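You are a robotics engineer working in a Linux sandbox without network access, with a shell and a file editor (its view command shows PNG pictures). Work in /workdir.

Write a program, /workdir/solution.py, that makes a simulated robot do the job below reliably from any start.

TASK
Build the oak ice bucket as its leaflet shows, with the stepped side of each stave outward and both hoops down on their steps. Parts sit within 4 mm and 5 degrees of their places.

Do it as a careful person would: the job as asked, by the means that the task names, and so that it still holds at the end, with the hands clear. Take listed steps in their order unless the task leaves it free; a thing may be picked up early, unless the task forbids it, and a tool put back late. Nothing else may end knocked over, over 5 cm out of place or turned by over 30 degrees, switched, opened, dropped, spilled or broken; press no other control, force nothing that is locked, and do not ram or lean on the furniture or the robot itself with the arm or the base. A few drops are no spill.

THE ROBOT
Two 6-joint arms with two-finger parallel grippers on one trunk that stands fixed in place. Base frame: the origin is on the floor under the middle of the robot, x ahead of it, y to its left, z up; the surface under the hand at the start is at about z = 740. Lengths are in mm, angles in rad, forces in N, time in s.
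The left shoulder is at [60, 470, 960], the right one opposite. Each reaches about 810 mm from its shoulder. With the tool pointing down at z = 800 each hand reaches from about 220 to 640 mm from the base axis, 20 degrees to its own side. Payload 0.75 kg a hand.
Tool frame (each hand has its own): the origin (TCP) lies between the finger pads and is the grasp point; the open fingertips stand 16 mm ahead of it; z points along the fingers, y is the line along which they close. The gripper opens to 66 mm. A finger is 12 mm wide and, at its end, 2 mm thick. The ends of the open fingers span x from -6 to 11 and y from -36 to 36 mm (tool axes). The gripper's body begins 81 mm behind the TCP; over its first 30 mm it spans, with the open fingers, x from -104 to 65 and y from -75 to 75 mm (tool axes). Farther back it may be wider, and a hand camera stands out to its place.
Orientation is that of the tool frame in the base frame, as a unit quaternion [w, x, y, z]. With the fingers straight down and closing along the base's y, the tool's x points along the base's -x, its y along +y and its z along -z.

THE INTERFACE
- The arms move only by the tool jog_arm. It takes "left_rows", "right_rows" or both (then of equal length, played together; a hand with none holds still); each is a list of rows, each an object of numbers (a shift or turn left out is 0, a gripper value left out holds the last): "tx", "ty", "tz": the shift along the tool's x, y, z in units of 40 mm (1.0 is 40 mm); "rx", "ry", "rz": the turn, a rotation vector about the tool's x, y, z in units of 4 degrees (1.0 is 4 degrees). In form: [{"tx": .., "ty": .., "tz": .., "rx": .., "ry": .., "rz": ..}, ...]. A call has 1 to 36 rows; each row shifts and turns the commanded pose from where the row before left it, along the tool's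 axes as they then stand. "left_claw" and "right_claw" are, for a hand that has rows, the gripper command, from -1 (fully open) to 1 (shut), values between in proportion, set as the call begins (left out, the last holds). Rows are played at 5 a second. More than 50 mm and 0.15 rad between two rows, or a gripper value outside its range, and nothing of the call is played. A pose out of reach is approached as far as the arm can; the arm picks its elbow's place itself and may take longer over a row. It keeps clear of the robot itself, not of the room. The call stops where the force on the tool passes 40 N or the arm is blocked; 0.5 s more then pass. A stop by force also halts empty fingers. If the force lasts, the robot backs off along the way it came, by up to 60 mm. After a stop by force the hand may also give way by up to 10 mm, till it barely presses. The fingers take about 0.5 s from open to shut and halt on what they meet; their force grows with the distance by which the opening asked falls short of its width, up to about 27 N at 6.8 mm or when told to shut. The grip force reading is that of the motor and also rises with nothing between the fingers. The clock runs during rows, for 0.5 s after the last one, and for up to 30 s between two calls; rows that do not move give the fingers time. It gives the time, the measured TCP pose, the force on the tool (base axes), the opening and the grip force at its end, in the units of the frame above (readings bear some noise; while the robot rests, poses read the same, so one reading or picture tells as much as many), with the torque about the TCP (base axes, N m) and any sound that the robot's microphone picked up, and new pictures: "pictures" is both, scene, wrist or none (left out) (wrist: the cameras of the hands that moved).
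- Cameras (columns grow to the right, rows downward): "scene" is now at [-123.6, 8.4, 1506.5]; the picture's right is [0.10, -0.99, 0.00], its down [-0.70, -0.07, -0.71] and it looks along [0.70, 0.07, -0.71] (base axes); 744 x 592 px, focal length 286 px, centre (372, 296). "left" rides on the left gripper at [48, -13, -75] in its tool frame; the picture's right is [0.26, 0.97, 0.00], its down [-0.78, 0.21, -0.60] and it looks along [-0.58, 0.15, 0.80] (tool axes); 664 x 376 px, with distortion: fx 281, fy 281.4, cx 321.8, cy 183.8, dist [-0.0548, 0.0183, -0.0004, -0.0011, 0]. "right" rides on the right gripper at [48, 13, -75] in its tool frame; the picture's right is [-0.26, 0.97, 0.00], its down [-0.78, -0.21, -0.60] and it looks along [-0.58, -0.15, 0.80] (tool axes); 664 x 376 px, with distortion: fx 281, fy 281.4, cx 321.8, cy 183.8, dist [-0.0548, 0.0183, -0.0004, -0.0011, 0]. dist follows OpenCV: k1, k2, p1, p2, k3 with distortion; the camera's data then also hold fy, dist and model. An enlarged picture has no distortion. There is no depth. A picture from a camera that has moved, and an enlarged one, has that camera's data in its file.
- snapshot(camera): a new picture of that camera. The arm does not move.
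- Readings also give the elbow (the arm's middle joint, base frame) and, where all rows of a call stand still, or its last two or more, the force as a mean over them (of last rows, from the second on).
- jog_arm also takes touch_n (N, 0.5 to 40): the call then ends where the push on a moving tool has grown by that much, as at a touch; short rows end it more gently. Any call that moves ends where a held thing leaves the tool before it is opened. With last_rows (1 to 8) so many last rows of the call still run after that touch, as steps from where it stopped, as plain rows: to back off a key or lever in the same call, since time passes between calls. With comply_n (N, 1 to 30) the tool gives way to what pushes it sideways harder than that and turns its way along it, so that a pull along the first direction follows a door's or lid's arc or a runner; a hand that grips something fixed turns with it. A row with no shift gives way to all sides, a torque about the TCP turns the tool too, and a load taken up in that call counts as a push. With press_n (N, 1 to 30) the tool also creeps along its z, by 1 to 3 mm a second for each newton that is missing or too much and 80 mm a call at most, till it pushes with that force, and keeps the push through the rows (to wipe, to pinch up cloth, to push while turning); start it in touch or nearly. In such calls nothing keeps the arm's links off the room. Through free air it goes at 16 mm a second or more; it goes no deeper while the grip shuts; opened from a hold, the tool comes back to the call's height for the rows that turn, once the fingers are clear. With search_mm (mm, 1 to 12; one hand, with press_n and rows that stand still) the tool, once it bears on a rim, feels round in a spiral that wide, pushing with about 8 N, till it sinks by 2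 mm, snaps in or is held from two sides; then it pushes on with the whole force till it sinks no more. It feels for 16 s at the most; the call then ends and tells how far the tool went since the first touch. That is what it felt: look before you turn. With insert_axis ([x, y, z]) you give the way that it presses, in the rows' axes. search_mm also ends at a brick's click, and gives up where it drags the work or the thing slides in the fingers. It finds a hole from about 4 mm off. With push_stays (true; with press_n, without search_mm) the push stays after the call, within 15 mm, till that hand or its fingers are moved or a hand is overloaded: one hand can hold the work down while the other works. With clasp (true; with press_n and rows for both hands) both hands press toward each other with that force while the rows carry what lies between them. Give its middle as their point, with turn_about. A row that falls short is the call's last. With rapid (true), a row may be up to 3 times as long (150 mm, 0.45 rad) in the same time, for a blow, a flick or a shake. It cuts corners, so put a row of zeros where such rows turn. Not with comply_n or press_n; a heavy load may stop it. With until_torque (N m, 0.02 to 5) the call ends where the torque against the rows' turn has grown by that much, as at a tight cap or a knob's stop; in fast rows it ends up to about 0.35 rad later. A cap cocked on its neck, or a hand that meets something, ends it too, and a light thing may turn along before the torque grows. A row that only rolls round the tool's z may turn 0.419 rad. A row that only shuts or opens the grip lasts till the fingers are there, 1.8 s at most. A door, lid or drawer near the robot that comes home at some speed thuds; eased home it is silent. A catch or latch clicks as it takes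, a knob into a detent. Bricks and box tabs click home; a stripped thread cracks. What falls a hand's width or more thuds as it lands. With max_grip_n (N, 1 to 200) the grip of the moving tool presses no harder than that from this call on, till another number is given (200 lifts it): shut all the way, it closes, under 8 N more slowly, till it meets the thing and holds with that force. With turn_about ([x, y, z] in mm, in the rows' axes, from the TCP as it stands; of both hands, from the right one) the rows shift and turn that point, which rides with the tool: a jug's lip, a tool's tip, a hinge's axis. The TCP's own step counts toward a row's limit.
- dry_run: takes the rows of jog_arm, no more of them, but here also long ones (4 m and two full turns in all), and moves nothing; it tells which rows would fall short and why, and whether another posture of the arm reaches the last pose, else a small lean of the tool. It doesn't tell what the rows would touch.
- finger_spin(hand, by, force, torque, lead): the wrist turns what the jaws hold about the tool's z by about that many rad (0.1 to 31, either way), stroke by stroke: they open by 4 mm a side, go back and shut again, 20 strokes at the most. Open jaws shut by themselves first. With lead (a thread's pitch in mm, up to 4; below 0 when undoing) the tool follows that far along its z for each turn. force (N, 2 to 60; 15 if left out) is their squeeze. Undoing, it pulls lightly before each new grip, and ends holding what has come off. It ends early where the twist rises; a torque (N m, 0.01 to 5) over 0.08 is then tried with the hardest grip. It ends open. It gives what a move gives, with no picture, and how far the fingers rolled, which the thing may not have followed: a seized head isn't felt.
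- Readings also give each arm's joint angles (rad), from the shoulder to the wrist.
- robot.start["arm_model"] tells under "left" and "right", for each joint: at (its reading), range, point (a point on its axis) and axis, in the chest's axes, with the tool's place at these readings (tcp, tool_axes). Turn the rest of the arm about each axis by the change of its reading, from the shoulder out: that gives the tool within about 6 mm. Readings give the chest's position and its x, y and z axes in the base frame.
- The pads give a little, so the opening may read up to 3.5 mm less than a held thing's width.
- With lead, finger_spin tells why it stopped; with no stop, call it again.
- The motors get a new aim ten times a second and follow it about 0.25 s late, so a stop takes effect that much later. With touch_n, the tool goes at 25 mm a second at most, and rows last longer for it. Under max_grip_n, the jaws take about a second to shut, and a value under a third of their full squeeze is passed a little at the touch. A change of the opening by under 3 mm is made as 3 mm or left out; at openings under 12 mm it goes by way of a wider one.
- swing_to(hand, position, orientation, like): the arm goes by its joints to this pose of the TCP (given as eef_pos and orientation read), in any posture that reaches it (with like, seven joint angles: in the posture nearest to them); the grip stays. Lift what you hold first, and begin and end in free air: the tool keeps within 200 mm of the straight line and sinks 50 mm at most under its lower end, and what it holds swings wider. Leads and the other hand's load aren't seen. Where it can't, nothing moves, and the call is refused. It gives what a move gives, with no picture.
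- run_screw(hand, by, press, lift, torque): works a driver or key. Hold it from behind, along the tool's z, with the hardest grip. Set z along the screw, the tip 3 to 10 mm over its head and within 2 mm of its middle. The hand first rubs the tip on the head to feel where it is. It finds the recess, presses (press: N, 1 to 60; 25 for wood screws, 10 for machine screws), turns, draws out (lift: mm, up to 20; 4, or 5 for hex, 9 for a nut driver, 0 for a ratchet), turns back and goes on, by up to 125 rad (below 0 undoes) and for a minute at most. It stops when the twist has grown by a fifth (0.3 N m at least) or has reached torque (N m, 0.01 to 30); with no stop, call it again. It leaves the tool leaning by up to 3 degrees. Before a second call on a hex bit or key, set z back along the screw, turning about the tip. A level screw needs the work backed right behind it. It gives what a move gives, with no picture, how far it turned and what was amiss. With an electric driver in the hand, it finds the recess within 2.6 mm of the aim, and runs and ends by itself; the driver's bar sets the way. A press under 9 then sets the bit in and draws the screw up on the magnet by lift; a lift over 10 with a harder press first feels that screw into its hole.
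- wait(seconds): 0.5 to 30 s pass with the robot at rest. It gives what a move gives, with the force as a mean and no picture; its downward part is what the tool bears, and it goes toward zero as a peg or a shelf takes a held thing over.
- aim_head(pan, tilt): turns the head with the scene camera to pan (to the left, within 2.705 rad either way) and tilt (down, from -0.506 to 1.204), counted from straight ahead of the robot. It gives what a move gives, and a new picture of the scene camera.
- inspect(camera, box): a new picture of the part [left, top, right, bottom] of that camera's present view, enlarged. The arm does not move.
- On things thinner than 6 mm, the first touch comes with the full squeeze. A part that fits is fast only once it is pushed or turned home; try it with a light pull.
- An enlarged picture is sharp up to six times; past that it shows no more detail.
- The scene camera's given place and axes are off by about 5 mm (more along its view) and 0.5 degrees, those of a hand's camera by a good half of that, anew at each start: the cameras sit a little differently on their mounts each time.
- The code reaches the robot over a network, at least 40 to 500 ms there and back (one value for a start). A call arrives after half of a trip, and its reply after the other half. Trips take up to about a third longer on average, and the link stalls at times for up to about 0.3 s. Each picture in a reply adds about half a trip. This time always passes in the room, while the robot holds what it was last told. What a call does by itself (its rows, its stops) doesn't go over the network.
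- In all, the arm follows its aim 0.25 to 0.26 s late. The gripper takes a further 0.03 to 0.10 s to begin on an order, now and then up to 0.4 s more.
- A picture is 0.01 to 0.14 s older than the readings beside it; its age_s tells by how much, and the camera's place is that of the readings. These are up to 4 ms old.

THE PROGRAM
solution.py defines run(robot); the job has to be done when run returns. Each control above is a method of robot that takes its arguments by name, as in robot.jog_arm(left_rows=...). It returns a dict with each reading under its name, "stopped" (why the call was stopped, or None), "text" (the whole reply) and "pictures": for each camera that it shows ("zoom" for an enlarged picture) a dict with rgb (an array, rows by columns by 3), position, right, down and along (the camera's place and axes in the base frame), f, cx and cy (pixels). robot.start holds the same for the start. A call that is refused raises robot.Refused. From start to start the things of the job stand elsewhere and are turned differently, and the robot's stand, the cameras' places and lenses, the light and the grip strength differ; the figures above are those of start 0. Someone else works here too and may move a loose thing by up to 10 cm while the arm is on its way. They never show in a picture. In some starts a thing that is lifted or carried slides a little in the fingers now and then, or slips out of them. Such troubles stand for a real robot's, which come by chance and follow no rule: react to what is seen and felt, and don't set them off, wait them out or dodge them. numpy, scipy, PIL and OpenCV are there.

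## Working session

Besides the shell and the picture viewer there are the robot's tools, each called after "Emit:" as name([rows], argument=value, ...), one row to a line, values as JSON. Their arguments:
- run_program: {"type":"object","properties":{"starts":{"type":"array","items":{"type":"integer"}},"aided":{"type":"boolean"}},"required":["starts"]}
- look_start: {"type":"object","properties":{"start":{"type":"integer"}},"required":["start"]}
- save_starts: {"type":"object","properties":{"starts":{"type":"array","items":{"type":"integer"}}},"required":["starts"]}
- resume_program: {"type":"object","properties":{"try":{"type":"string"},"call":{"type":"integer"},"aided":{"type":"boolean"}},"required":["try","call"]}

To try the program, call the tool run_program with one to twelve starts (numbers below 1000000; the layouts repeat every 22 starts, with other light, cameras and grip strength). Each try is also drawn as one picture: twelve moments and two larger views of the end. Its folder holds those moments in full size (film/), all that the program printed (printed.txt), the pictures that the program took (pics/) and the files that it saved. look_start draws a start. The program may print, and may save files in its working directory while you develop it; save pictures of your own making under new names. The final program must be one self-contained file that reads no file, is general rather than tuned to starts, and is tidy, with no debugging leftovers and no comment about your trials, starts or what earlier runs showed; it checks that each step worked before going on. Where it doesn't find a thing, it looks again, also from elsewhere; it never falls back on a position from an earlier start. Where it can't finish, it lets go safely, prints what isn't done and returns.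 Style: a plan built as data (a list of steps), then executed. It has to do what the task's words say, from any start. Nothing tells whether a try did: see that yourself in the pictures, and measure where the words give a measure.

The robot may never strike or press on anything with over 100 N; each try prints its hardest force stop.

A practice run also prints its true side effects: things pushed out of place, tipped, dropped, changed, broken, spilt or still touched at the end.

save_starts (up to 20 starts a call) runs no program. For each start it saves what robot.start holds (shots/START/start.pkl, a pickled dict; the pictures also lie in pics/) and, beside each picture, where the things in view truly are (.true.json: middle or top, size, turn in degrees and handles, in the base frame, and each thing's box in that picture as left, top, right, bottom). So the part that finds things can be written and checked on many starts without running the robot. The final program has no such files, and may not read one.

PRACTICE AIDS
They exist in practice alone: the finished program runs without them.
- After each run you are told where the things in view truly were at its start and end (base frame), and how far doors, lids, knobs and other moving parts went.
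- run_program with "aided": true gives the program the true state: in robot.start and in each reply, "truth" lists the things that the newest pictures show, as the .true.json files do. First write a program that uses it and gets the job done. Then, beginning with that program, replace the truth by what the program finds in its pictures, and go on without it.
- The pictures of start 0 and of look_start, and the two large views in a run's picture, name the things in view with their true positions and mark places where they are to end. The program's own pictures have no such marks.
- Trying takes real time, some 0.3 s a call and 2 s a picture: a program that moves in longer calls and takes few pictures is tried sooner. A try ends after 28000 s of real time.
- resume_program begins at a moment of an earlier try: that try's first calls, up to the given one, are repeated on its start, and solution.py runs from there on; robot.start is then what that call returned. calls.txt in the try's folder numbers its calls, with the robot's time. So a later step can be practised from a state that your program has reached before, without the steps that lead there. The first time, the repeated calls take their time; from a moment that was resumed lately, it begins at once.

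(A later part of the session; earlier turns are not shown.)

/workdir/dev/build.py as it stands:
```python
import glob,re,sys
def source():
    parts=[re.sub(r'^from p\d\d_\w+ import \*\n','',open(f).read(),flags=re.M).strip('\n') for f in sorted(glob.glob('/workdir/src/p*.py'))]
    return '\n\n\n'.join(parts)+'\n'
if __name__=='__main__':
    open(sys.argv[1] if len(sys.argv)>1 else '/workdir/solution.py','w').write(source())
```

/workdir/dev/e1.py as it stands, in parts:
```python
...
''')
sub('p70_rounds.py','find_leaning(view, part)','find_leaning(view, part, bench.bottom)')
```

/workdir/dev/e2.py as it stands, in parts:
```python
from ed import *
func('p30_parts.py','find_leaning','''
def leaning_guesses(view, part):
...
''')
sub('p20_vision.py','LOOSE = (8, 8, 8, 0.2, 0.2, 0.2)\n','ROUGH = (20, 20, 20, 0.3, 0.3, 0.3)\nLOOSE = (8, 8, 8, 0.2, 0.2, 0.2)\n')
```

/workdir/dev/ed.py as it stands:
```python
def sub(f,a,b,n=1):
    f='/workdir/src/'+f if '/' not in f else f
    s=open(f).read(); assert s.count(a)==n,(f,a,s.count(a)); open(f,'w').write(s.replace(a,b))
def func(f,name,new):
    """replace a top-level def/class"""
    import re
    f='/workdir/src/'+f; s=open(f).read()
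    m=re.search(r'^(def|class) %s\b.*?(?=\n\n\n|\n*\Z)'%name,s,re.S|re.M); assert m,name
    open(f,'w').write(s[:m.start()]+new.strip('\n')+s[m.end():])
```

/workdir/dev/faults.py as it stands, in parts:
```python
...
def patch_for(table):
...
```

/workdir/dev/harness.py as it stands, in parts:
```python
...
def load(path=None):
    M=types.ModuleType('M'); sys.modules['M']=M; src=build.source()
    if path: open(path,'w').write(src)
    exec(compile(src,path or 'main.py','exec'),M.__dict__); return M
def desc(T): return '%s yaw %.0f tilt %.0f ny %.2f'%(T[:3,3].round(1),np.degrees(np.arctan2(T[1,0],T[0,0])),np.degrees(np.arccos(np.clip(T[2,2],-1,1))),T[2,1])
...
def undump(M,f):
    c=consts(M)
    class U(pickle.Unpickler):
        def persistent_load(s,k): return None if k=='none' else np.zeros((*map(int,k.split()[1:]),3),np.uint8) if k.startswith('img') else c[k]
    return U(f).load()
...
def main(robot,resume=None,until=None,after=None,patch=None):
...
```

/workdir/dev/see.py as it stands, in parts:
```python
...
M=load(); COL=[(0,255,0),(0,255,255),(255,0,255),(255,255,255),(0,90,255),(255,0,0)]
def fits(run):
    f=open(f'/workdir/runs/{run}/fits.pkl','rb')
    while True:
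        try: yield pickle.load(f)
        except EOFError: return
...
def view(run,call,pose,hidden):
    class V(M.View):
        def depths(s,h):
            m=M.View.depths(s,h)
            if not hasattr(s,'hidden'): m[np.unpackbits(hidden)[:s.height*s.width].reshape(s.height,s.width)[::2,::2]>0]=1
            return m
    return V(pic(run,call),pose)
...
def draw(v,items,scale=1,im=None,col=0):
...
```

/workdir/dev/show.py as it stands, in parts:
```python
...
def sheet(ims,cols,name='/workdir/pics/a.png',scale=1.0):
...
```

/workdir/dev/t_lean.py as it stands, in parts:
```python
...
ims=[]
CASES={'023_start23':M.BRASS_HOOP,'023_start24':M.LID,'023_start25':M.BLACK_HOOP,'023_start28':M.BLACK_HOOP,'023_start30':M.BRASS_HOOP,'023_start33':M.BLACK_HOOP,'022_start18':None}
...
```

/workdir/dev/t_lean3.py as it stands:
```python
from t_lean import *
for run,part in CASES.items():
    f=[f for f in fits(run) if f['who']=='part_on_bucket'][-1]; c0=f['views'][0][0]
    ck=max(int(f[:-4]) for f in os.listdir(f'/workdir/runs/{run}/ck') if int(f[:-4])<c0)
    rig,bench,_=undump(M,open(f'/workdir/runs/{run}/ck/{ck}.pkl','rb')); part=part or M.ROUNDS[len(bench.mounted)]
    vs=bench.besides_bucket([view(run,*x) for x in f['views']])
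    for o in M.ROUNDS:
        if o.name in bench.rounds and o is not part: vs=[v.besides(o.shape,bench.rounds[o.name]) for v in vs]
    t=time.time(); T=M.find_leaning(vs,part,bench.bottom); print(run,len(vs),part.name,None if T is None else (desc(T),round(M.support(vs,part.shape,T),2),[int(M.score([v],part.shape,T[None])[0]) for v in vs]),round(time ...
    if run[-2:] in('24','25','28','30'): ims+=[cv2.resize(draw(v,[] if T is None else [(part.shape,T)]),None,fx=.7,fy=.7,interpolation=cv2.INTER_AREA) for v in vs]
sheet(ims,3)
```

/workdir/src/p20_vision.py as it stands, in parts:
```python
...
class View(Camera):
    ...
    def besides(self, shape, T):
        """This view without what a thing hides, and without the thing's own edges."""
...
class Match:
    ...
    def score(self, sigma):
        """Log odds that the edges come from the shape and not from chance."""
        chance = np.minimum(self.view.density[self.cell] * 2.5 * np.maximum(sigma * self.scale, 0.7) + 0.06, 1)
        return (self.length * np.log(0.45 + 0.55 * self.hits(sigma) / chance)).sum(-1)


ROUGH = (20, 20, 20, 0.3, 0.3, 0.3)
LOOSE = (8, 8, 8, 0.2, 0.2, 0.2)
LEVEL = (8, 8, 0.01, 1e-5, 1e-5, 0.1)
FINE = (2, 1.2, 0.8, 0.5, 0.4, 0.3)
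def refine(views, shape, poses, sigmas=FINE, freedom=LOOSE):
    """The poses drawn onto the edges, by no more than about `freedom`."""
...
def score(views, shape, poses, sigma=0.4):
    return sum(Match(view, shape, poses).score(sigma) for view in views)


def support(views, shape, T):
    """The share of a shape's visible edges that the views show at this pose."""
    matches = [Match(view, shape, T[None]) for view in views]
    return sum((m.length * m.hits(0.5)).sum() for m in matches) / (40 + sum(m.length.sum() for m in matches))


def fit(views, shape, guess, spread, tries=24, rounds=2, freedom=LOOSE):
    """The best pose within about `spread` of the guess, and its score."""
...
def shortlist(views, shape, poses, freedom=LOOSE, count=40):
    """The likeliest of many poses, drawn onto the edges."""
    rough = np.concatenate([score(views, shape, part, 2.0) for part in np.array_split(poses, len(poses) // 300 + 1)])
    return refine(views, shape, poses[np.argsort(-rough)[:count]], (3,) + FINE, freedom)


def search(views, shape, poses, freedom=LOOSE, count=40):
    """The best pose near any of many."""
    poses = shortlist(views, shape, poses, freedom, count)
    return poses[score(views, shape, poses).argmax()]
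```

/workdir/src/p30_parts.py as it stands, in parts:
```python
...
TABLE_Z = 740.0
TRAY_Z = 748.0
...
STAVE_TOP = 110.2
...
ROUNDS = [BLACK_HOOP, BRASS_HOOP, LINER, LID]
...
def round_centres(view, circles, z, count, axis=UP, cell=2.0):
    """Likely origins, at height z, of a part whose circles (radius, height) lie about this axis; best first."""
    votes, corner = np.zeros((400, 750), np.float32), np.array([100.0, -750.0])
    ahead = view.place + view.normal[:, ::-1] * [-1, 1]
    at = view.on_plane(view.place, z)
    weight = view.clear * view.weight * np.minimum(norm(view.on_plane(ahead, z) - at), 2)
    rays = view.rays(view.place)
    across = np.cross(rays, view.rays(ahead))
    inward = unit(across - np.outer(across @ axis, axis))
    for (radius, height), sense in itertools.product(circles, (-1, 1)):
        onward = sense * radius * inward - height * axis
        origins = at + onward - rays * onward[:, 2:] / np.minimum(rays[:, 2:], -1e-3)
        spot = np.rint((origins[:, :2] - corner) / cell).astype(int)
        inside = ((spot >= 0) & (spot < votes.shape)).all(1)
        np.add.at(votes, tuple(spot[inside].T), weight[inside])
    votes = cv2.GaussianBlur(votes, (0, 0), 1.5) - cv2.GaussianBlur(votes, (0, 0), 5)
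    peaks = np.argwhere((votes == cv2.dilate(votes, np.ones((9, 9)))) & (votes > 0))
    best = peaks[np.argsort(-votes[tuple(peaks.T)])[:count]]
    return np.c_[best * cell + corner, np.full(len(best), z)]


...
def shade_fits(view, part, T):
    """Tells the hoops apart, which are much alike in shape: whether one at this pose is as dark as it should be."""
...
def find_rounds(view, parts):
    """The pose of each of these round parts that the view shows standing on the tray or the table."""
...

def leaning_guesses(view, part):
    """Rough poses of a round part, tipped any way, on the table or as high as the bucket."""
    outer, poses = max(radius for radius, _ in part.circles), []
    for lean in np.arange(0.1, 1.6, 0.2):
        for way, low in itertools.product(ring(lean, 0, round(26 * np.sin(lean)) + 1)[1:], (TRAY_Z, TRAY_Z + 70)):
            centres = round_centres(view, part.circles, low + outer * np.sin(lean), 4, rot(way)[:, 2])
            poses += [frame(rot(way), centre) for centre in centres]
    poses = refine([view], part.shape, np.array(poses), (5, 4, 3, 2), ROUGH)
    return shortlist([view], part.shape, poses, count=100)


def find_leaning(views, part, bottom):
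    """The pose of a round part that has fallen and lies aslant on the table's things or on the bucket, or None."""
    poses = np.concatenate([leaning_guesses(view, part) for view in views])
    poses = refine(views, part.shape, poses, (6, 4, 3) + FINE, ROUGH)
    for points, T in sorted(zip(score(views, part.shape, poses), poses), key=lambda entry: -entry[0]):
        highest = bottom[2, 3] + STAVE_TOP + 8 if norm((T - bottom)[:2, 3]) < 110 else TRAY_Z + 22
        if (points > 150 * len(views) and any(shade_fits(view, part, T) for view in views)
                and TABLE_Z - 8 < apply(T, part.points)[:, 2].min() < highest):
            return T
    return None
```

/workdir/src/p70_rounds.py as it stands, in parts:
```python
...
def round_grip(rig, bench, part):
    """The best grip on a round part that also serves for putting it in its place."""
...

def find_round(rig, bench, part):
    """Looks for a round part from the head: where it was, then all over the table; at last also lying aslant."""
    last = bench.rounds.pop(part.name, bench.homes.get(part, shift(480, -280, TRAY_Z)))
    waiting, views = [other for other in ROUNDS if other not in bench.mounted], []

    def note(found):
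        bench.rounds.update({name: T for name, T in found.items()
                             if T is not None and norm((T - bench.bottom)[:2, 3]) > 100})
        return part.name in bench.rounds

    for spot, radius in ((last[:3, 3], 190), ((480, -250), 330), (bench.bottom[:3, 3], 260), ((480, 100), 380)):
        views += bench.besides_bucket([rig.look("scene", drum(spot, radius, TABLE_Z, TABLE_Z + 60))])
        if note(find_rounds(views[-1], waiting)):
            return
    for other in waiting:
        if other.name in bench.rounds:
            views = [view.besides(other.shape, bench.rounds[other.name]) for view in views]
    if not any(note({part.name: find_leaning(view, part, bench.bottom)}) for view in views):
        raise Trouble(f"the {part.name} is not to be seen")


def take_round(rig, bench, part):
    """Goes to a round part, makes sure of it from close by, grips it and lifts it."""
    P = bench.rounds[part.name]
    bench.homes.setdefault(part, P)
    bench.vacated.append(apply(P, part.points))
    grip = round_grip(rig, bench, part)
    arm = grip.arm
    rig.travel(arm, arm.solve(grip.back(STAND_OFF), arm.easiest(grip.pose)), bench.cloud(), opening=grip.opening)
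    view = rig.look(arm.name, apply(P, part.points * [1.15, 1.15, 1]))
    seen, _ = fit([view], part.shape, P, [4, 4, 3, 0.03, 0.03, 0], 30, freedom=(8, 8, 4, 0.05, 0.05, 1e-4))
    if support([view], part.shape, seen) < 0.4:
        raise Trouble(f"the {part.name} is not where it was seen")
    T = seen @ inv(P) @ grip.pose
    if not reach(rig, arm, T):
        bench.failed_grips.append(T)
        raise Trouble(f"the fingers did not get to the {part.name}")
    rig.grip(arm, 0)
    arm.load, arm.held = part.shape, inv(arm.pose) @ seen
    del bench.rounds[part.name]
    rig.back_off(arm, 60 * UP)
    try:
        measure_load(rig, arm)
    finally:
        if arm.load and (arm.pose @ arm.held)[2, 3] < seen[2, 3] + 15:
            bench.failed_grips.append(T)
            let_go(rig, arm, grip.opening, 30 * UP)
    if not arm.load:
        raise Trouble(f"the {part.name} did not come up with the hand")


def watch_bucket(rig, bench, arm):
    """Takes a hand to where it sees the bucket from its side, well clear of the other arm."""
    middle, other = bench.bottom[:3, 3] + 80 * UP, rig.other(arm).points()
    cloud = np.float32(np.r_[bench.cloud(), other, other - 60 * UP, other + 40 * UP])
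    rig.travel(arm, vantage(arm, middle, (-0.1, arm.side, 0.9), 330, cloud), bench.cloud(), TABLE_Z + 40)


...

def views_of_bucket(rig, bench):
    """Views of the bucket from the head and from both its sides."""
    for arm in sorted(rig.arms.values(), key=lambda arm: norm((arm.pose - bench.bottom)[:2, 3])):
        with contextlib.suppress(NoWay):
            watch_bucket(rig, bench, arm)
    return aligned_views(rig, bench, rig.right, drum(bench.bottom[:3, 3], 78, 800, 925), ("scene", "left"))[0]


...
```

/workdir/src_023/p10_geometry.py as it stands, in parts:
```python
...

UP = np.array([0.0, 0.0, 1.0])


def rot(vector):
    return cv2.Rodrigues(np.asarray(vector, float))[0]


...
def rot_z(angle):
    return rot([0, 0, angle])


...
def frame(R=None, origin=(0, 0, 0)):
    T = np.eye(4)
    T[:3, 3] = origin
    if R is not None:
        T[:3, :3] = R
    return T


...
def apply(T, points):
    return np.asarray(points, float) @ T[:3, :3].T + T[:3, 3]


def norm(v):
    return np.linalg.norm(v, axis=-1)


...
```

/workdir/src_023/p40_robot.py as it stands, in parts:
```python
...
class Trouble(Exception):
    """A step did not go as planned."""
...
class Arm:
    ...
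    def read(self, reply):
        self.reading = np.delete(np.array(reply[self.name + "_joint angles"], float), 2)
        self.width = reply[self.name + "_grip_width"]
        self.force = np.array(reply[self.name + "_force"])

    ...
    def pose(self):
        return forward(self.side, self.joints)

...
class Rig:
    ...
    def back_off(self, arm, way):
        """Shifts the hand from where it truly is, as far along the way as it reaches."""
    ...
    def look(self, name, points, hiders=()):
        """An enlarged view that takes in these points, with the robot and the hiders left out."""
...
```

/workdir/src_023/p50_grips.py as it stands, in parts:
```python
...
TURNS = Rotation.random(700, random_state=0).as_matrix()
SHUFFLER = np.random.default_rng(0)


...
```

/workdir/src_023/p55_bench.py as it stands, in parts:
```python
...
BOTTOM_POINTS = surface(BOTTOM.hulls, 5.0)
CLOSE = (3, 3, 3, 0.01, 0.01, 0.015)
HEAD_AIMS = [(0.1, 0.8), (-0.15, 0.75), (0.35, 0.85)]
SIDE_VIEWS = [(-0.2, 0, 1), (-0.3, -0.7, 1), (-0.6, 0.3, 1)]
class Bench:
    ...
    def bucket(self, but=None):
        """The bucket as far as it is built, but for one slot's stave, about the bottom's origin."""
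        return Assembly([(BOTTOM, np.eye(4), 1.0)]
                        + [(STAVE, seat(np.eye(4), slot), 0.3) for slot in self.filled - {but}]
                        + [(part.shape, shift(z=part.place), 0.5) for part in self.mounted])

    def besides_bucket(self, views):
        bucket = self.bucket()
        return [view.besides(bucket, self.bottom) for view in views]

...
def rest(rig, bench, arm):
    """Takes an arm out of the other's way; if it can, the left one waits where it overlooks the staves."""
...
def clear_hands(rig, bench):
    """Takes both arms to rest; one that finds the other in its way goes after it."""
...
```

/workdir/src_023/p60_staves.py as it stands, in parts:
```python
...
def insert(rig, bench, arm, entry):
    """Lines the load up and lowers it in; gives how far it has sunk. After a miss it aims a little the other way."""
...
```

View /workdir/pics/a.png

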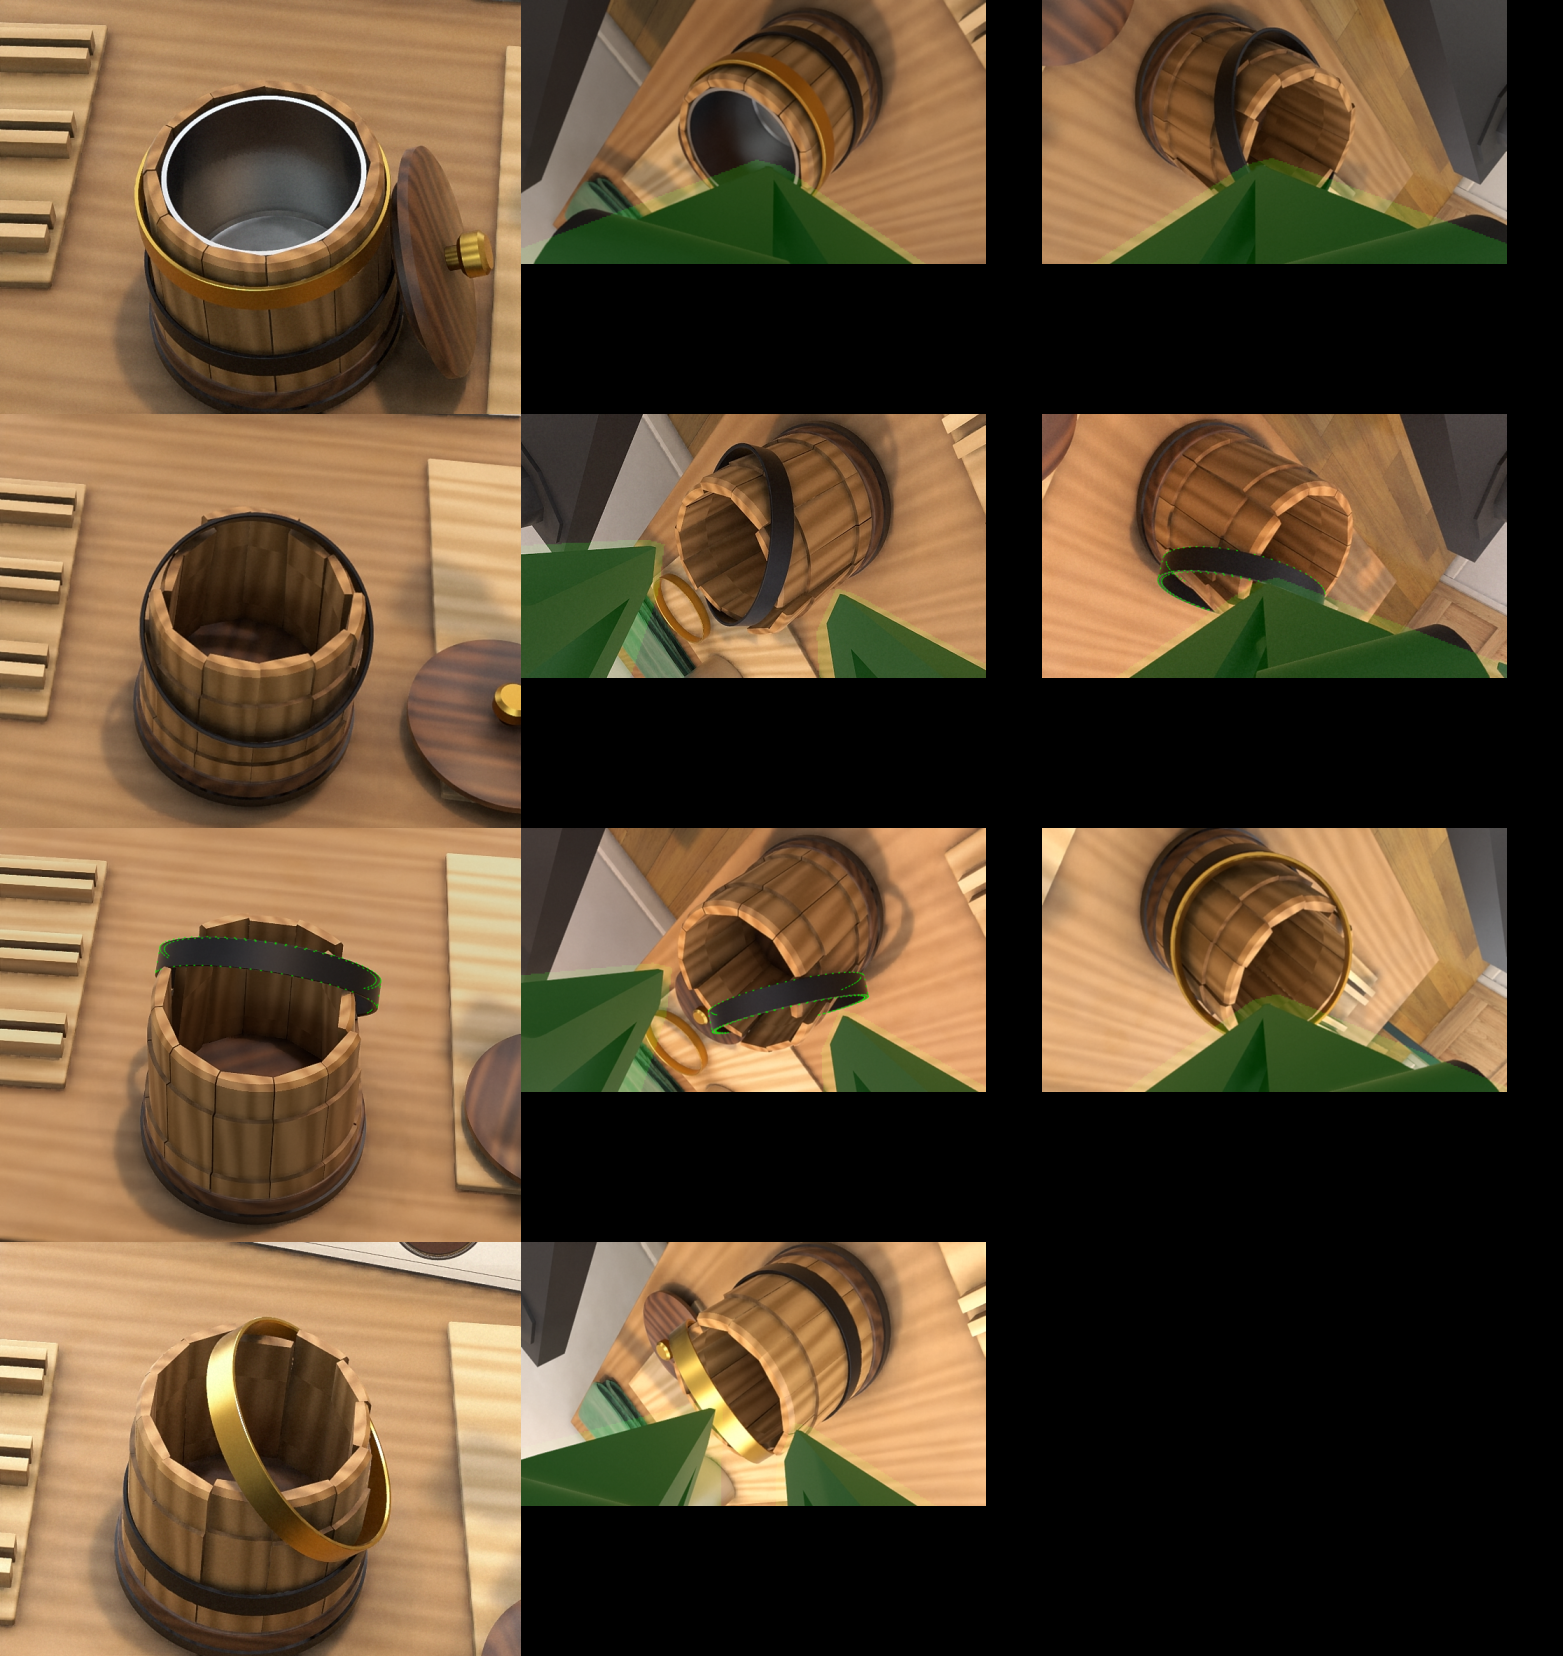

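```bash
cd /workdir/dev; cat > t_lean4.py <<'E'
from t_lean import *
for run,part,c in (('023_start30',M.BRASS_HOOP,(416,-47,856)),('023_start25',M.BLACK_HOOP,None)):
    f=[f for f in fits(run) if f['who']=='part_on_bucket'][-1]; c0=f['views'][0][0]
    ck=max(int(f[:-4]) for f in os.listdir(f'/workdir/runs/{run}/ck') if int(f[:-4])<c0)
    rig,bench,_=undump(M,open(f'/workdir/runs/{run}/ck/{ck}.pkl','rb'))
    vs=bench.besides_bucket([view(run,*x) for x in f['views']])
    print(run,bench.bottom[:3,3])
    allp=[]
    for v in vs:
        P=M.leaning_guesses(v,part); sc=M.score([v],part.shape,P); allp.append(P)
        for i in np.argsort(-sc)[:2]: print('  ',int(sc[i]),desc(P[i]))
        print()
    P=M.refine(vs,part.shape,np.concatenate(allp),(6,4,3)+M.FINE,M.ROUGH); sc=M.score(vs,part.shape,P)
    for i in np.argsort(-sc)[:4]: T=P[i]; print('  J',[int(M.score([v],part.shape,T[None])[0]) for v in vs],desc(T),[M.shade_fits(v,part,T) for v in vs],M.apply(T,part.points)[:,2].min().round())
    ims+=[draw(v,[(part.shape,P[sc.argmax()])]) for v in vs]
sheet(ims,3,scale=.8)
E
python t_lean4.py
```

```text
023_start30 [418.5 -20.1 766.2]
   81 [438.3 168.4 760.2] yaw 0 tilt 12 ny -0.21
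   75 [440.6 159.9 762.6] yaw 0 tilt 10 ny -0.18

   42 [ 723.  -131.4  799.7] yaw -8 tilt 42 ny 0.44
   22 [ 716.8 -145.6  815.4] yaw -26 tilt 72 ny 0.69

   204 [ 333.6 -226.7  748.2] yaw -2 tilt 7 ny 0.12
   203 [ 340.  -195.2  758.8] yaw 5 tilt 3 ny 0.01

  J [0, 0, 177] [ 552.8 -370.4  815.3] yaw 8 tilt 69 ny -0.66 [False, False, False] 751.0
  J [0, -9, 186] [ 334.4 -224.3  749.5] yaw -7 tilt 7 ny 0.11 [False, False, np.True_] 742.0
  J [0, 0, 164] [ 552.5 -373.2  812.8] yaw 10 tilt 64 ny -0.82 [False, False, False] 750.0
  J [0, 0, 156] [ 524.8 -316.7  833.7] yaw 41 tilt 96 ny 0.76 [False, False, False] 762.0
023_start25 [374.2 -26.6 766.3]
   298 [365.3 -25.8 842.4] yaw 3 tilt 32 ny 0.05
   150 [368.4 -36.4 859.6] yaw -5 tilt 36 ny 0.13

   79 [403.3 -39.7 787. ] yaw 8 tilt 32 ny -0.30
   79 [400.5 -39.5 796.6] yaw 7 tilt 39 ny -0.31

   499 [ 384.1 -404.4  743.7] yaw 2 tilt 2 ny 0.02
   301 [366.5 -26.  845.8] yaw -3 tilt 31 ny 0.07

  J [0, 0, 702] [ 386.3 -425.3  733.1] yaw 3 tilt 1 ny 0.01 [False, False, np.False_] 732.0
  J [229, -182, 276] [366.5 -27.5 843.3] yaw 6 tilt 32 ny 0.01 [np.True_, np.True_, np.True_] 805.0
  J [192, -200, 322] [366.9 -27.5 843.8] yaw -2 tilt 32 ny 0.07 [np.True_, np.True_, np.True_] 806.0
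  J [0, 0, 286] [ 383.7 -367.5  753.1] yaw 2 tilt 4 ny -0.08 [False, False, np.False_] 747.0
```

```bash
cd /workdir/dev; cat > e3.py <<'E'
from ed import *
func('p30_parts.py','leaning_guesses','''
def leaning_guesses(view, part):
    """Rough poses of a round part, tipped any way, on the table or as high as the bucket."""
    outer, poses = max(radius for radius, _ in part.circles), []
    for turn, lean, rise in SHUFFLER.uniform((-np.pi, 0, -50), (np.pi, 1.6, 110), (300, 3)):
        R = rot(lean * rot_z(turn)[0])
        centres = round_centres(view, part.circles, TRAY_Z + max(0, rise) + outer * np.sin(lean), 6, R[:, 2])
        poses += [frame(R, centre) for centre in centres]
    return shortlist([view], part.shape, refine([view], part.shape, np.array(poses), (4, 3, 2), ROUGH), count=100)
''')
func('p30_parts.py','find_leaning','''
def find_leaning(views, part, bottom):
    """The pose of a round part that has fallen and lies aslant on the table's things or on the bucket, or None."""
    poses = np.concatenate([leaning_guesses(view, part) for view in views])
    poses = np.r_[poses, refine(views, part.shape, poses, (6, 4, 3) + FINE, ROUGH)]
    scores = sum(np.maximum(0, score([view], part.shape, poses)) for view in views)
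    for points, T in sorted(zip(scores, poses), key=lambda entry: -entry[0]):
        highest = bottom[2, 3] + STAVE_TOP + 8 if norm((T - bottom)[:2, 3]) < 110 else TRAY_Z + 22
        if (points > 250 and any(shade_fits(view, part, T) for view in views)
                and TABLE_Z - 8 < apply(T, part.points)[:, 2].min() < highest):
            return T
    return None
''')
sub('p50_grips.py','SHUFFLER = np.random.default_rng(0)\n','')
sub('p10_geometry.py','UP = np.array([0.0, 0.0, 1.0])\n','UP = np.array([0.0, 0.0, 1.0])\nSHUFFLER = np.random.default_rng(0)\n')
E
python e3.py; sed -i 's/^    t=time.time(); T=M.find_leaning(vs/    for rep in range(3): t=time.time(); T=M.find_leaning(vs/' t_lean3.py; python t_lean3.py
```

```text
023_start23 3 brass hoop ('[399.2  92.3 816.1] yaw -3 tilt 37 ny -0.53', np.float32(0.22), [-213, 288, -687]) 20
023_start23 3 brass hoop ('[389.8  89.8 829.8] yaw -2 tilt 38 ny -0.53', np.float32(0.24), [-275, 306, -597]) 20
023_start23 3 brass hoop ('[379.5  87.9 849.6] yaw -2 tilt 38 ny -0.56', np.float32(0.54), [45, 172, 338]) 20
023_start24 2 lid None 12
023_start24 2 lid None 12
023_start24 2 lid None 12
023_start25 3 black hoop ('[365.7 -26.7 842.6] yaw 7 tilt 32 ny 0.01', np.float32(0.45), [271, -215, 58]) 19
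023_start25 3 black hoop ('[365.2 -25.6 841.9] yaw 4 tilt 32 ny 0.04', np.float32(0.41), [276, -311, -31]) 19
023_start25 3 black hoop None 19
023_start28 3 black hoop ('[431.9  22.3 835.7] yaw 20 tilt 61 ny 0.19', np.float32(0.62), [363, 288, 423]) 19
023_start28 3 black hoop ('[431.7  22.3 835.9] yaw 19 tilt 61 ny 0.19', np.float32(0.63), [361, 282, 439]) 19
023_start28 3 black hoop ('[431.8  22.3 835.7] yaw 20 tilt 61 ny 0.19', np.float32(0.64), [362, 267, 465]) 19
023_start30 3 brass hoop None 19
023_start30 3 brass hoop None 19
023_start30 3 brass hoop None 19
023_start33 3 black hoop ('[453.2 -17.1 805.4] yaw 3 tilt 53 ny 0.71', np.float32(0.61), [331, 621, 66]) 20
023_start33 3 black hoop ('[453.2 -17.1 805.4] yaw 3 tilt 53 ny 0.71', np.float32(0.61), [343, 617, 74]) 19
023_start33 3 black hoop ('[453.2 -17.  805.4] yaw 10 tilt 53 ny 0.76', np.float32(0.61), [337, 613, 67]) 19
022_start18 3 black hoop ('[ 397.8 -227.5  756.9] yaw 0 tilt 15 ny 0.03', np.float32(0.62), [-5, 119, 369]) 17
022_start18 3 black hoop ('[ 397.8 -227.5  756.9] yaw 0 tilt 15 ny 0.03', np.float32(0.62), [-5, 120, 369]) 18
022_start18 3 black hoop ('[ 398.  -227.7  755.8] yaw -0 tilt 14 ny 0.03', np.float32(0.6), [1, 86, 380]) 18
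```

```bash
cd /workdir/dev; cat > t_lean4.py <<'E'
from t_lean import *
run,part='023_start30',M.BRASS_HOOP
f=[f for f in fits(run) if f['who']=='part_on_bucket'][-1]; c0=f['views'][0][0]
ck=max(int(f[:-4]) for f in os.listdir(f'/workdir/runs/{run}/ck') if int(f[:-4])<c0)
rig,bench,_=undump(M,open(f'/workdir/runs/{run}/ck/{ck}.pkl','rb'))
raw=[view(run,*x) for x in f['views']]; vs=bench.besides_bucket(raw)
T0=M.frame(M.rot([.82,0,0]),(416.2,-39.9,851.6))
for v,r in zip(vs,raw):
    T,s=M.fit([v],part.shape,T0,[3,3,3,.05,.05,.05],60); print(s,desc(T),M.round_centres(v,part.circles,T[2,3],4,T[:3,2]).tolist())
    im=draw(v,[(part.shape,T)]); 
    for p,w in zip(v.pixel,v.weight):
        if w>.3: im[p[1],p[0]]=(255,0,255)
    ims.append(im)
sheet(ims,3,scale=.8)
E
python t_lean4.py
```

```text
259.99973 [418.3 -44.1 853. ] yaw 2 tilt 45 ny 0.71 [[418.0, -44.0, 853.0202830970851], [410.0, -4.0, 853.0202830970851], [406.0, 36.0, 853.0202830970851], [436.0, -2.0, 853.0202830970851]]
359.33304 [418.6 -39.8 849. ] yaw -2 tilt 46 ny 0.72 [[418.0, -40.0, 848.967460865755], [430.0, -54.0, 848.967460865755], [408.0, -26.0, 848.967460865755], [648.0, -90.0, 848.967460865755]]
165.24197 [418.5 -41.8 849.2] yaw 3 tilt 46 ny 0.71 [[420.0, -42.0, 849.1510364269092], [418.0, -10.0, 849.1510364269092], [394.0, -16.0, 849.1510364269092], [370.0, 98.0, 849.1510364269092]]
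```

View /workdir/pics/a.png

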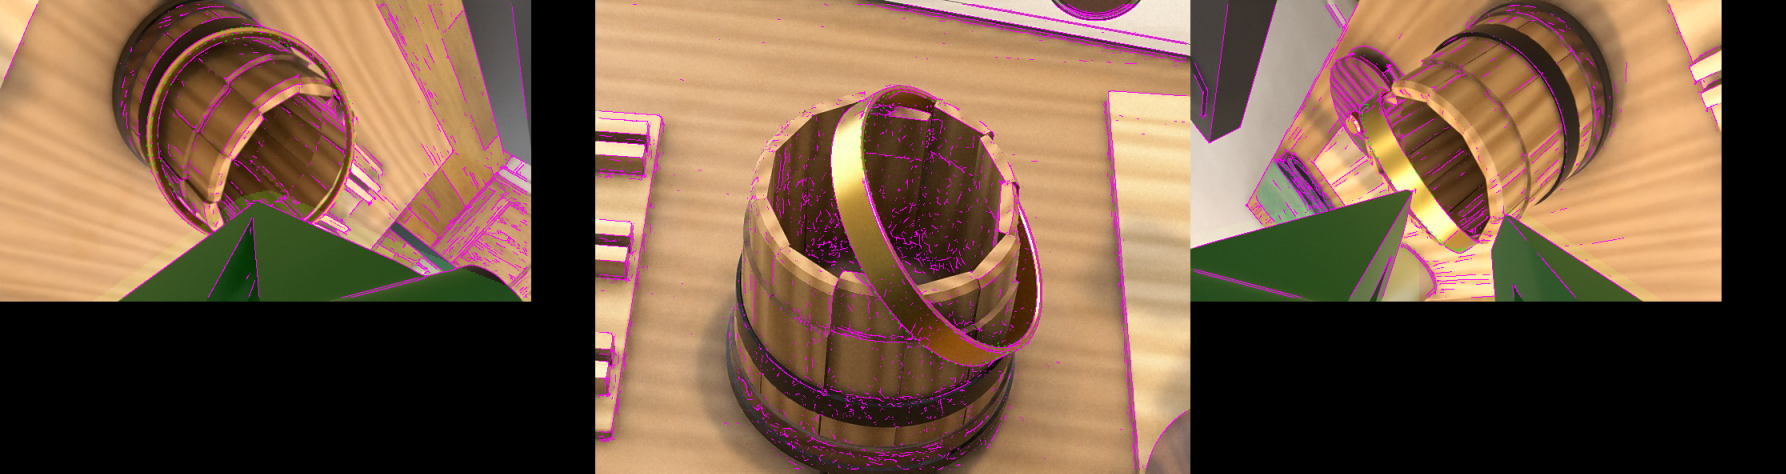

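```bash
cd /workdir/dev; cat > e4.py <<'E'
from ed import *
sub('p30_parts.py','np.zeros((400, 750), np.float32), np.array([100.0, -750.0])','np.zeros((int(800 / cell), int(1500 / cell)), np.float32), np.array([100.0, -750.0])')
sub('p30_parts.py','outer * np.sin(lean), 6, R[:, 2])','outer * np.sin(lean), 5, R[:, 2], 4.0)')
sub('p30_parts.py','''    return shortlist([view], part.shape, refine([view], part.shape, np.array(poses), (4, 3, 2), ROUGH), count=100)
''','''    poses = refine([view], part.shape, np.array(poses), (8, 6, 4, 3, 2, 1.2, 0.8), ROUGH)
    return poses[np.argsort(-score([view], part.shape, poses, 0.8))[:100]]
''')
sub('p30_parts.py','''    poses = np.r_[poses, refine(views, part.shape, poses, (6, 4, 3) + FINE, ROUGH)]
    scores = sum(np.maximum(0, score([view], part.shape, poses)) for view in views)
''','''    poses = refine(views, part.shape, poses, (6, 4, 3) + FINE, ROUGH)
    scores = sum(score([view], part.shape, refine([view], part.shape, poses, freedom=CLOSE)) for view in views)
''')
sub('p55_bench.py','CLOSE = (3, 3, 3, 0.01, 0.01, 0.015)\n','')
sub('p20_vision.py','LEVEL = (8,','CLOSE = (3, 3, 3, 0.01, 0.01, 0.015)\nLEVEL = (8,')
E
python e4.py; sed -i 's/range(3)/range(2)/' t_lean3.py; python t_lean3.py
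```

```text
023_start23 3 brass hoop ('[379.5  88.1 849.8] yaw -8 tilt 38 ny -0.59', np.float32(0.54), [40, 192, 354]) 18
023_start23 3 brass hoop ('[379.5  87.9 849.6] yaw -3 tilt 38 ny -0.57', np.float32(0.54), [62, 173, 345]) 19
023_start24 2 lid None 11
023_start24 2 lid None 11
023_start25 3 black hoop ('[366.  -28.6 843.2] yaw -2 tilt 33 ny 0.06', np.float32(0.5), [85, 14, 188]) 17
023_start25 3 black hoop ('[365.3 -25.7 842.4] yaw -7 tilt 32 ny 0.13', np.float32(0.43), [273, -257, -7]) 17
023_start28 3 black hoop ('[431.7  22.3 836.1] yaw 19 tilt 61 ny 0.19', np.float32(0.62), [351, 288, 435]) 17
023_start28 3 black hoop ('[431.9  22.3 835.5] yaw 18 tilt 61 ny 0.17', np.float32(0.62), [376, 258, 421]) 17
023_start30 3 brass hoop None 18
023_start30 3 brass hoop ('[417.2 -40.7 849.9] yaw -1 tilt 45 ny 0.71', np.float32(0.47), [-148, 264, 114]) 18
023_start33 3 black hoop ('[453.2 -17.1 805.4] yaw 10 tilt 53 ny 0.77', np.float32(0.62), [359, 615, 76]) 18
023_start33 3 black hoop ('[453.2 -17.1 805.4] yaw 9 tilt 53 ny 0.76', np.float32(0.61), [336, 619, 66]) 18
022_start18 3 black hoop ('[ 397.7 -227.5  756.8] yaw 0 tilt 15 ny 0.03', np.float32(0.62), [-7, 112, 371]) 17
022_start18 3 black hoop ('[ 397.8 -227.6  756.7] yaw 9 tilt 15 ny -0.01', np.float32(0.63), [-3, 120, 396]) 17
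```

```bash
cd /workdir/dev; cat > e5.py <<'E'
from ed import *
import re
sub('p30_parts.py','if (points > 250 and any(','if (points > 150 * np.sqrt(len(views)) and any(')
s=open('/workdir/src/p70_rounds.py').read()
def cut(name):
    global s
    m=re.search(r'^def %s\b.*?\n\n\n'%name,s,re.S|re.M); s=s[:m.start()]+s[m.end():]; return m.group(0)
w,v=cut('watch_bucket'),cut('views_of_bucket')
s=s.replace('def find_round(',w+v+'def find_round(')
open('/workdir/src/p70_rounds.py','w').write(s)
sub('p70_rounds.py','''    for other in waiting:
        if other.name in bench.rounds:
            views = [view.besides(other.shape, bench.rounds[other.name]) for view in views]
    if not any(note({part.name: find_leaning(view, part, bench.bottom)}) for view in views):
        raise Trouble(f"the {part.name} is not to be seen")
''','''    groups = [bench.besides_bucket(views_of_bucket(rig, bench))] + [[view] for view in views]
    clear_hands(rig, bench)
    for views in groups:
        for other in waiting:
            if other.name in bench.rounds:
                views = [view.besides(other.shape, bench.rounds[other.name]) for view in views]
        if (T := find_leaning(views, part, bench.bottom)) is not None:
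            bench.rounds[part.name] = T
            return
    raise Trouble(f"the {part.name} is not to be seen")
''')
sub('p70_rounds.py','''
    def note(found):
        bench.rounds.update({name: T for name, T in found.items()
                             if T is not None and norm((T - bench.bottom)[:2, 3]) > 100})
        return part.name in bench.rounds

''','')
sub('p70_rounds.py','''        if note(find_rounds(views[-1], waiting)):
            return
''','''        found = find_rounds(views[-1], waiting)
        bench.rounds.update({name: T for name, T in found.items() if not bench.at_bucket(T)})
        if part.name in bench.rounds:
            return
''')
sub('p70_rounds.py','''    view = rig.look(arm.name, apply(P, part.points * [1.15, 1.15, 1]))
    seen, _ = fit([view], part.shape, P, [4, 4, 3, 0.03, 0.03, 0], 30, freedom=(8, 8, 4, 0.05, 0.05, 1e-4))
    if support([view], part.shape, seen) < 0.4:
''','''    views = bench.besides_bucket([rig.look(arm.name, apply(P, part.points * [1.15, 1.15, 1]))])
    seen, _ = fit(views, part.shape, P, [4, 4, 3, 0.03, 0.03, 0], 30, freedom=(8, 8, 4, 0.05, 0.05, 1e-4))
    if support(views, part.shape, seen) < 0.4:
''')
sub('p70_rounds.py','''    rig.back_off(arm, 60 * UP)
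    try:''','''    sunk = bench.bottom[2, 3] + STAVE_TOP - apply(seen, part.points)[:, 2].min()
    rig.back_off(arm, max(60, (sunk + 20) * bench.at_bucket(seen)) * UP)
    try:''')
sub('p55_bench.py','''    def besides_bucket(self, views):''','''    def at_bucket(self, T):
        return norm((T - self.bottom)[:2, 3]) < 110

    def besides_bucket(self, views):''')
sub('p30_parts.py','''def find_leaning(views, part, bottom):''','''def find_leaning(views, part, ground):''')
sub('p30_parts.py','''    """The pose of a round part that has fallen and lies aslant on the table's things or on the bucket, or None."""''',
'''    """The pose of a round part that has fallen and lies aslant, or None; `ground` tells how high it can rest."""''')
sub('p30_parts.py','''        highest = bottom[2, 3] + STAVE_TOP + 8 if norm((T - bottom)[:2, 3]) < 110 else TRAY_Z + 22
''','')
sub('p30_parts.py','.min() < highest)','.min() < ground(T))')
sub('p55_bench.py','''    def besides_bucket(self, views):''','''    def ground(self, T):
        return self.bottom[2, 3] + STAVE_TOP + 8 if self.at_bucket(T) else TRAY_Z + 22

    def besides_bucket(self, views):''')
sub('p70_rounds.py','find_leaning(views, part, bench.bottom)','find_leaning(views, part, bench.ground)')
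E
python e5.py; sed -i 's/find_leaning(vs,part,bench.bottom)/find_leaning(vs,part,bench.ground)/' t_lean3.py; sed -n 35,100p ../src/p70_rounds.py
cat > t_g.py <<'E'
from t_lean import *
for run,part in CASES.items():
    f=[f for f in fits(run) if f['who']=='part_on_bucket'][-1]; c0=f['views'][0][0]
    ck=max(int(f[:-4]) for f in os.listdir(f'/workdir/runs/{run}/ck') if int(f[:-4])<c0)
    rig,bench,_=undump(M,open(f'/workdir/runs/{run}/ck/{ck}.pkl','rb')); part=part or M.ROUNDS[len(bench.mounted)]
    vs=bench.besides_bucket([view(run,*x) for x in f['views']])
    for o in M.ROUNDS:
        if o.name in bench.rounds and o is not part: vs=[v.besides(o.shape,bench.rounds[o.name]) for v in vs]
    for k in range(2):
        T=M.find_leaning(vs,part,bench.ground)
        if T is not None: break
    if T is None: continue
    bench.rounds[part.name]=T
    try:
        g=M.round_grip(rig,bench,part); print(run,desc(T),g.arm.name,round(g.cost,1),g.pose[:3,3],g.pose[:3,2]*10,g.pose[:3,1]*10)
    except M.Trouble as e: print(run,e)
E
python t_g.py
```

```text
        if min(body.gap(grip.back(back), cloud) for back in (0, 30, 60)) > 5 and body.gap(grip.pose, own) > 2:
            return grip
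    raise Trouble(f"there is no room to grip the {part.name}")


def watch_bucket(rig, bench, arm):
    """Takes a hand to where it sees the bucket from its side, well clear of the other arm."""
    middle, other = bench.bottom[:3, 3] + 80 * UP, rig.other(arm).points()
    cloud = np.float32(np.r_[bench.cloud(), other, other - 60 * UP, other + 40 * UP])
    rig.travel(arm, vantage(arm, middle, (-0.1, arm.side, 0.9), 330, cloud), bench.cloud(), TABLE_Z + 40)


def views_of_bucket(rig, bench):
    """Views of the bucket from the head and from both its sides."""
    for arm in sorted(rig.arms.values(), key=lambda arm: norm((arm.pose - bench.bottom)[:2, 3])):
        with contextlib.suppress(NoWay):
            watch_bucket(rig, bench, arm)
    return aligned_views(rig, bench, rig.right, drum(bench.bottom[:3, 3], 78, 800, 925), ("scene", "left"))[0]


def find_round(rig, bench, part):
    """Looks for a round part from the head: where it was, then all over the table; at last also lying aslant."""
    last = bench.rounds.pop(part.name, bench.homes.get(part, shift(480, -280, TRAY_Z)))
    waiting, views = [other for other in ROUNDS if other not in bench.mounted], []
    for spot, radius in ((last[:3, 3], 190), ((480, -250), 330), (bench.bottom[:3, 3], 260), ((480, 100), 380)):
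        views += bench.besides_bucket([rig.look("scene", drum(spot, radius, TABLE_Z, TABLE_Z + 60))])
        found = find_rounds(views[-1], waiting)
        bench.rounds.update({name: T for name, T in found.items() if not bench.at_bucket(T)})
        if part.name in bench.rounds:
            return
    groups = [bench.besides_bucket(views_of_bucket(rig, bench))] + [[view] for view in views]
    clear_hands(rig, bench)
    for views in groups:
        for other in waiting:
            if other.name in bench.rounds:
                views = [view.besides(other.shape, bench.rounds[other.name]) for view in views]
        if (T := find_leaning(views, part, bench.ground)) is not None:
            bench.rounds[part.name] = T
            return
    raise Trouble(f"the {part.name} is not to be seen")


def take_round(rig, bench, part):
    """Goes to a round part, makes sure of it from close by, grips it and lifts it."""
    P = bench.rounds[part.name]
    bench.homes.setdefault(part, P)
    bench.vacated.append(apply(P, part.points))
    grip = round_grip(rig, bench, part)
    arm = grip.arm
    rig.travel(arm, arm.solve(grip.back(STAND_OFF), arm.easiest(grip.pose)), bench.cloud(), opening=grip.opening)
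    views = bench.besides_bucket([rig.look(arm.name, apply(P, part.points * [1.15, 1.15, 1]))])
    seen, _ = fit(views, part.shape, P, [4, 4, 3, 0.03, 0.03, 0], 30, freedom=(8, 8, 4, 0.05, 0.05, 1e-4))
    if support(views, part.shape, seen) < 0.4:
        raise Trouble(f"the {part.name} is not where it was seen")
    T = seen @ inv(P) @ grip.pose
    if not reach(rig, arm, T):
        bench.failed_grips.append(T)
        raise Trouble(f"the fingers did not get to the {part.name}")
    rig.grip(arm, 0)
    arm.load, arm.held = part.shape, inv(arm.pose) @ seen
    del bench.rounds[part.name]
    sunk = bench.bottom[2, 3] + STAVE_TOP - apply(seen, part.points)[:, 2].min()
    rig.back_off(arm, max(60, (sunk + 20) * bench.at_bucket(seen)) * UP)
    try:
        measure_load(rig, arm)
    finally:
023_start23 [379.5  88.1 849.8] yaw -8 tilt 38 ny -0.59 left 0 [320.5  98.3 890. ] [-2.3 -5.7 -7.9] [-9.4 -0.8  3.3]
023_start25 [366.  -28.6 843.2] yaw -2 tilt 33 ny 0.06 left 0 [412.  -15.4 900.5] [ 5.3  0.5 -8.4] [8.2 2.3 5.3]
023_start28 [431.7  22.3 836.1] yaw -17 tilt 61 ny -0.09 right 2.2 [416.3  24.6 909.1] [-5.4  7.3 -4.2] [ 4.7 -1.5 -8.7]
023_start30 [417.3 -41.2 850.1] yaw 2 tilt 45 ny 0.71 right 0 [417.1 -10.  915.1] [-0.1  7.1 -7.1] [-0.4  7.1  7.1]
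023_start33 [453.2 -17.1 805.4] yaw 4 tilt 53 ny 0.72 right 0.2 [411.7 -13.3 867.5] [-4.   6.1 -6.8] [-7.   2.7  6.6]Traceback (most recent call last):
  File "/workdir/dev/t_g.py", line 15, in <module>
    g=M.round_grip(rig,bench,part); print(run,desc(T),g.arm.name,round(g.cost,1),g.pose[:3,3],g.pose[:3,2]*10,g.pose[:3,1]*10)
  File "main.py", line 2473, in round_grip
  File "main.py", line 1731, in cloud
AttributeError: 'Bench' object has no attribute 'vacated'
```

```bash
cd /workdir; cat > solution.py <<'E'
import sys; sys.path.insert(0,'/workdir/dev')
import harness,faults
B,G,S,L='black hoop','brass hoop','steel liner','lid'
TABLE={34:[('over',B,(8,0,20)),('down',S),('over',L,(12,8,15))],
 35:[('way',B,.3,0),('over',G,(0,7,15))],
 36:[('way',G,.35,40),('way',S,.3,40),('way',L,.3,50)],
 37:[('over',B,(-5,-5,10)),('way',S,.2,0)],
 38:[('over',B,(25,0,25)),('down',L)],
 39:[('over',G,(0,-25,20)),('way',S,.4,75)],
 40:[('way',B,.45,50),('over',L,(0,30,20))],
 41:[('way',G,.6,70),('way',S,.1,60)],
 44:[('way',B,.2,40),('way',G,.15,20),('way',S,.5,90),('way',L,.2,60)],
 45:[('over',B,(-15,10,20)),('over',S,(15,0,15))],
 46:[('way',B,.1,60),('way',G,.1,60),('way',S,0,30),('way',L,0,60)],
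 47:[('way',B,.7,90),('way',L,.8,90)]}
def run(robot): harness.main(robot,patch=faults.patch_for(TABLE))
E
python -c "
import sys; sys.path.insert(0,'dev'); import harness; M=harness.load(); print('ok')"
```

```text
ok
```

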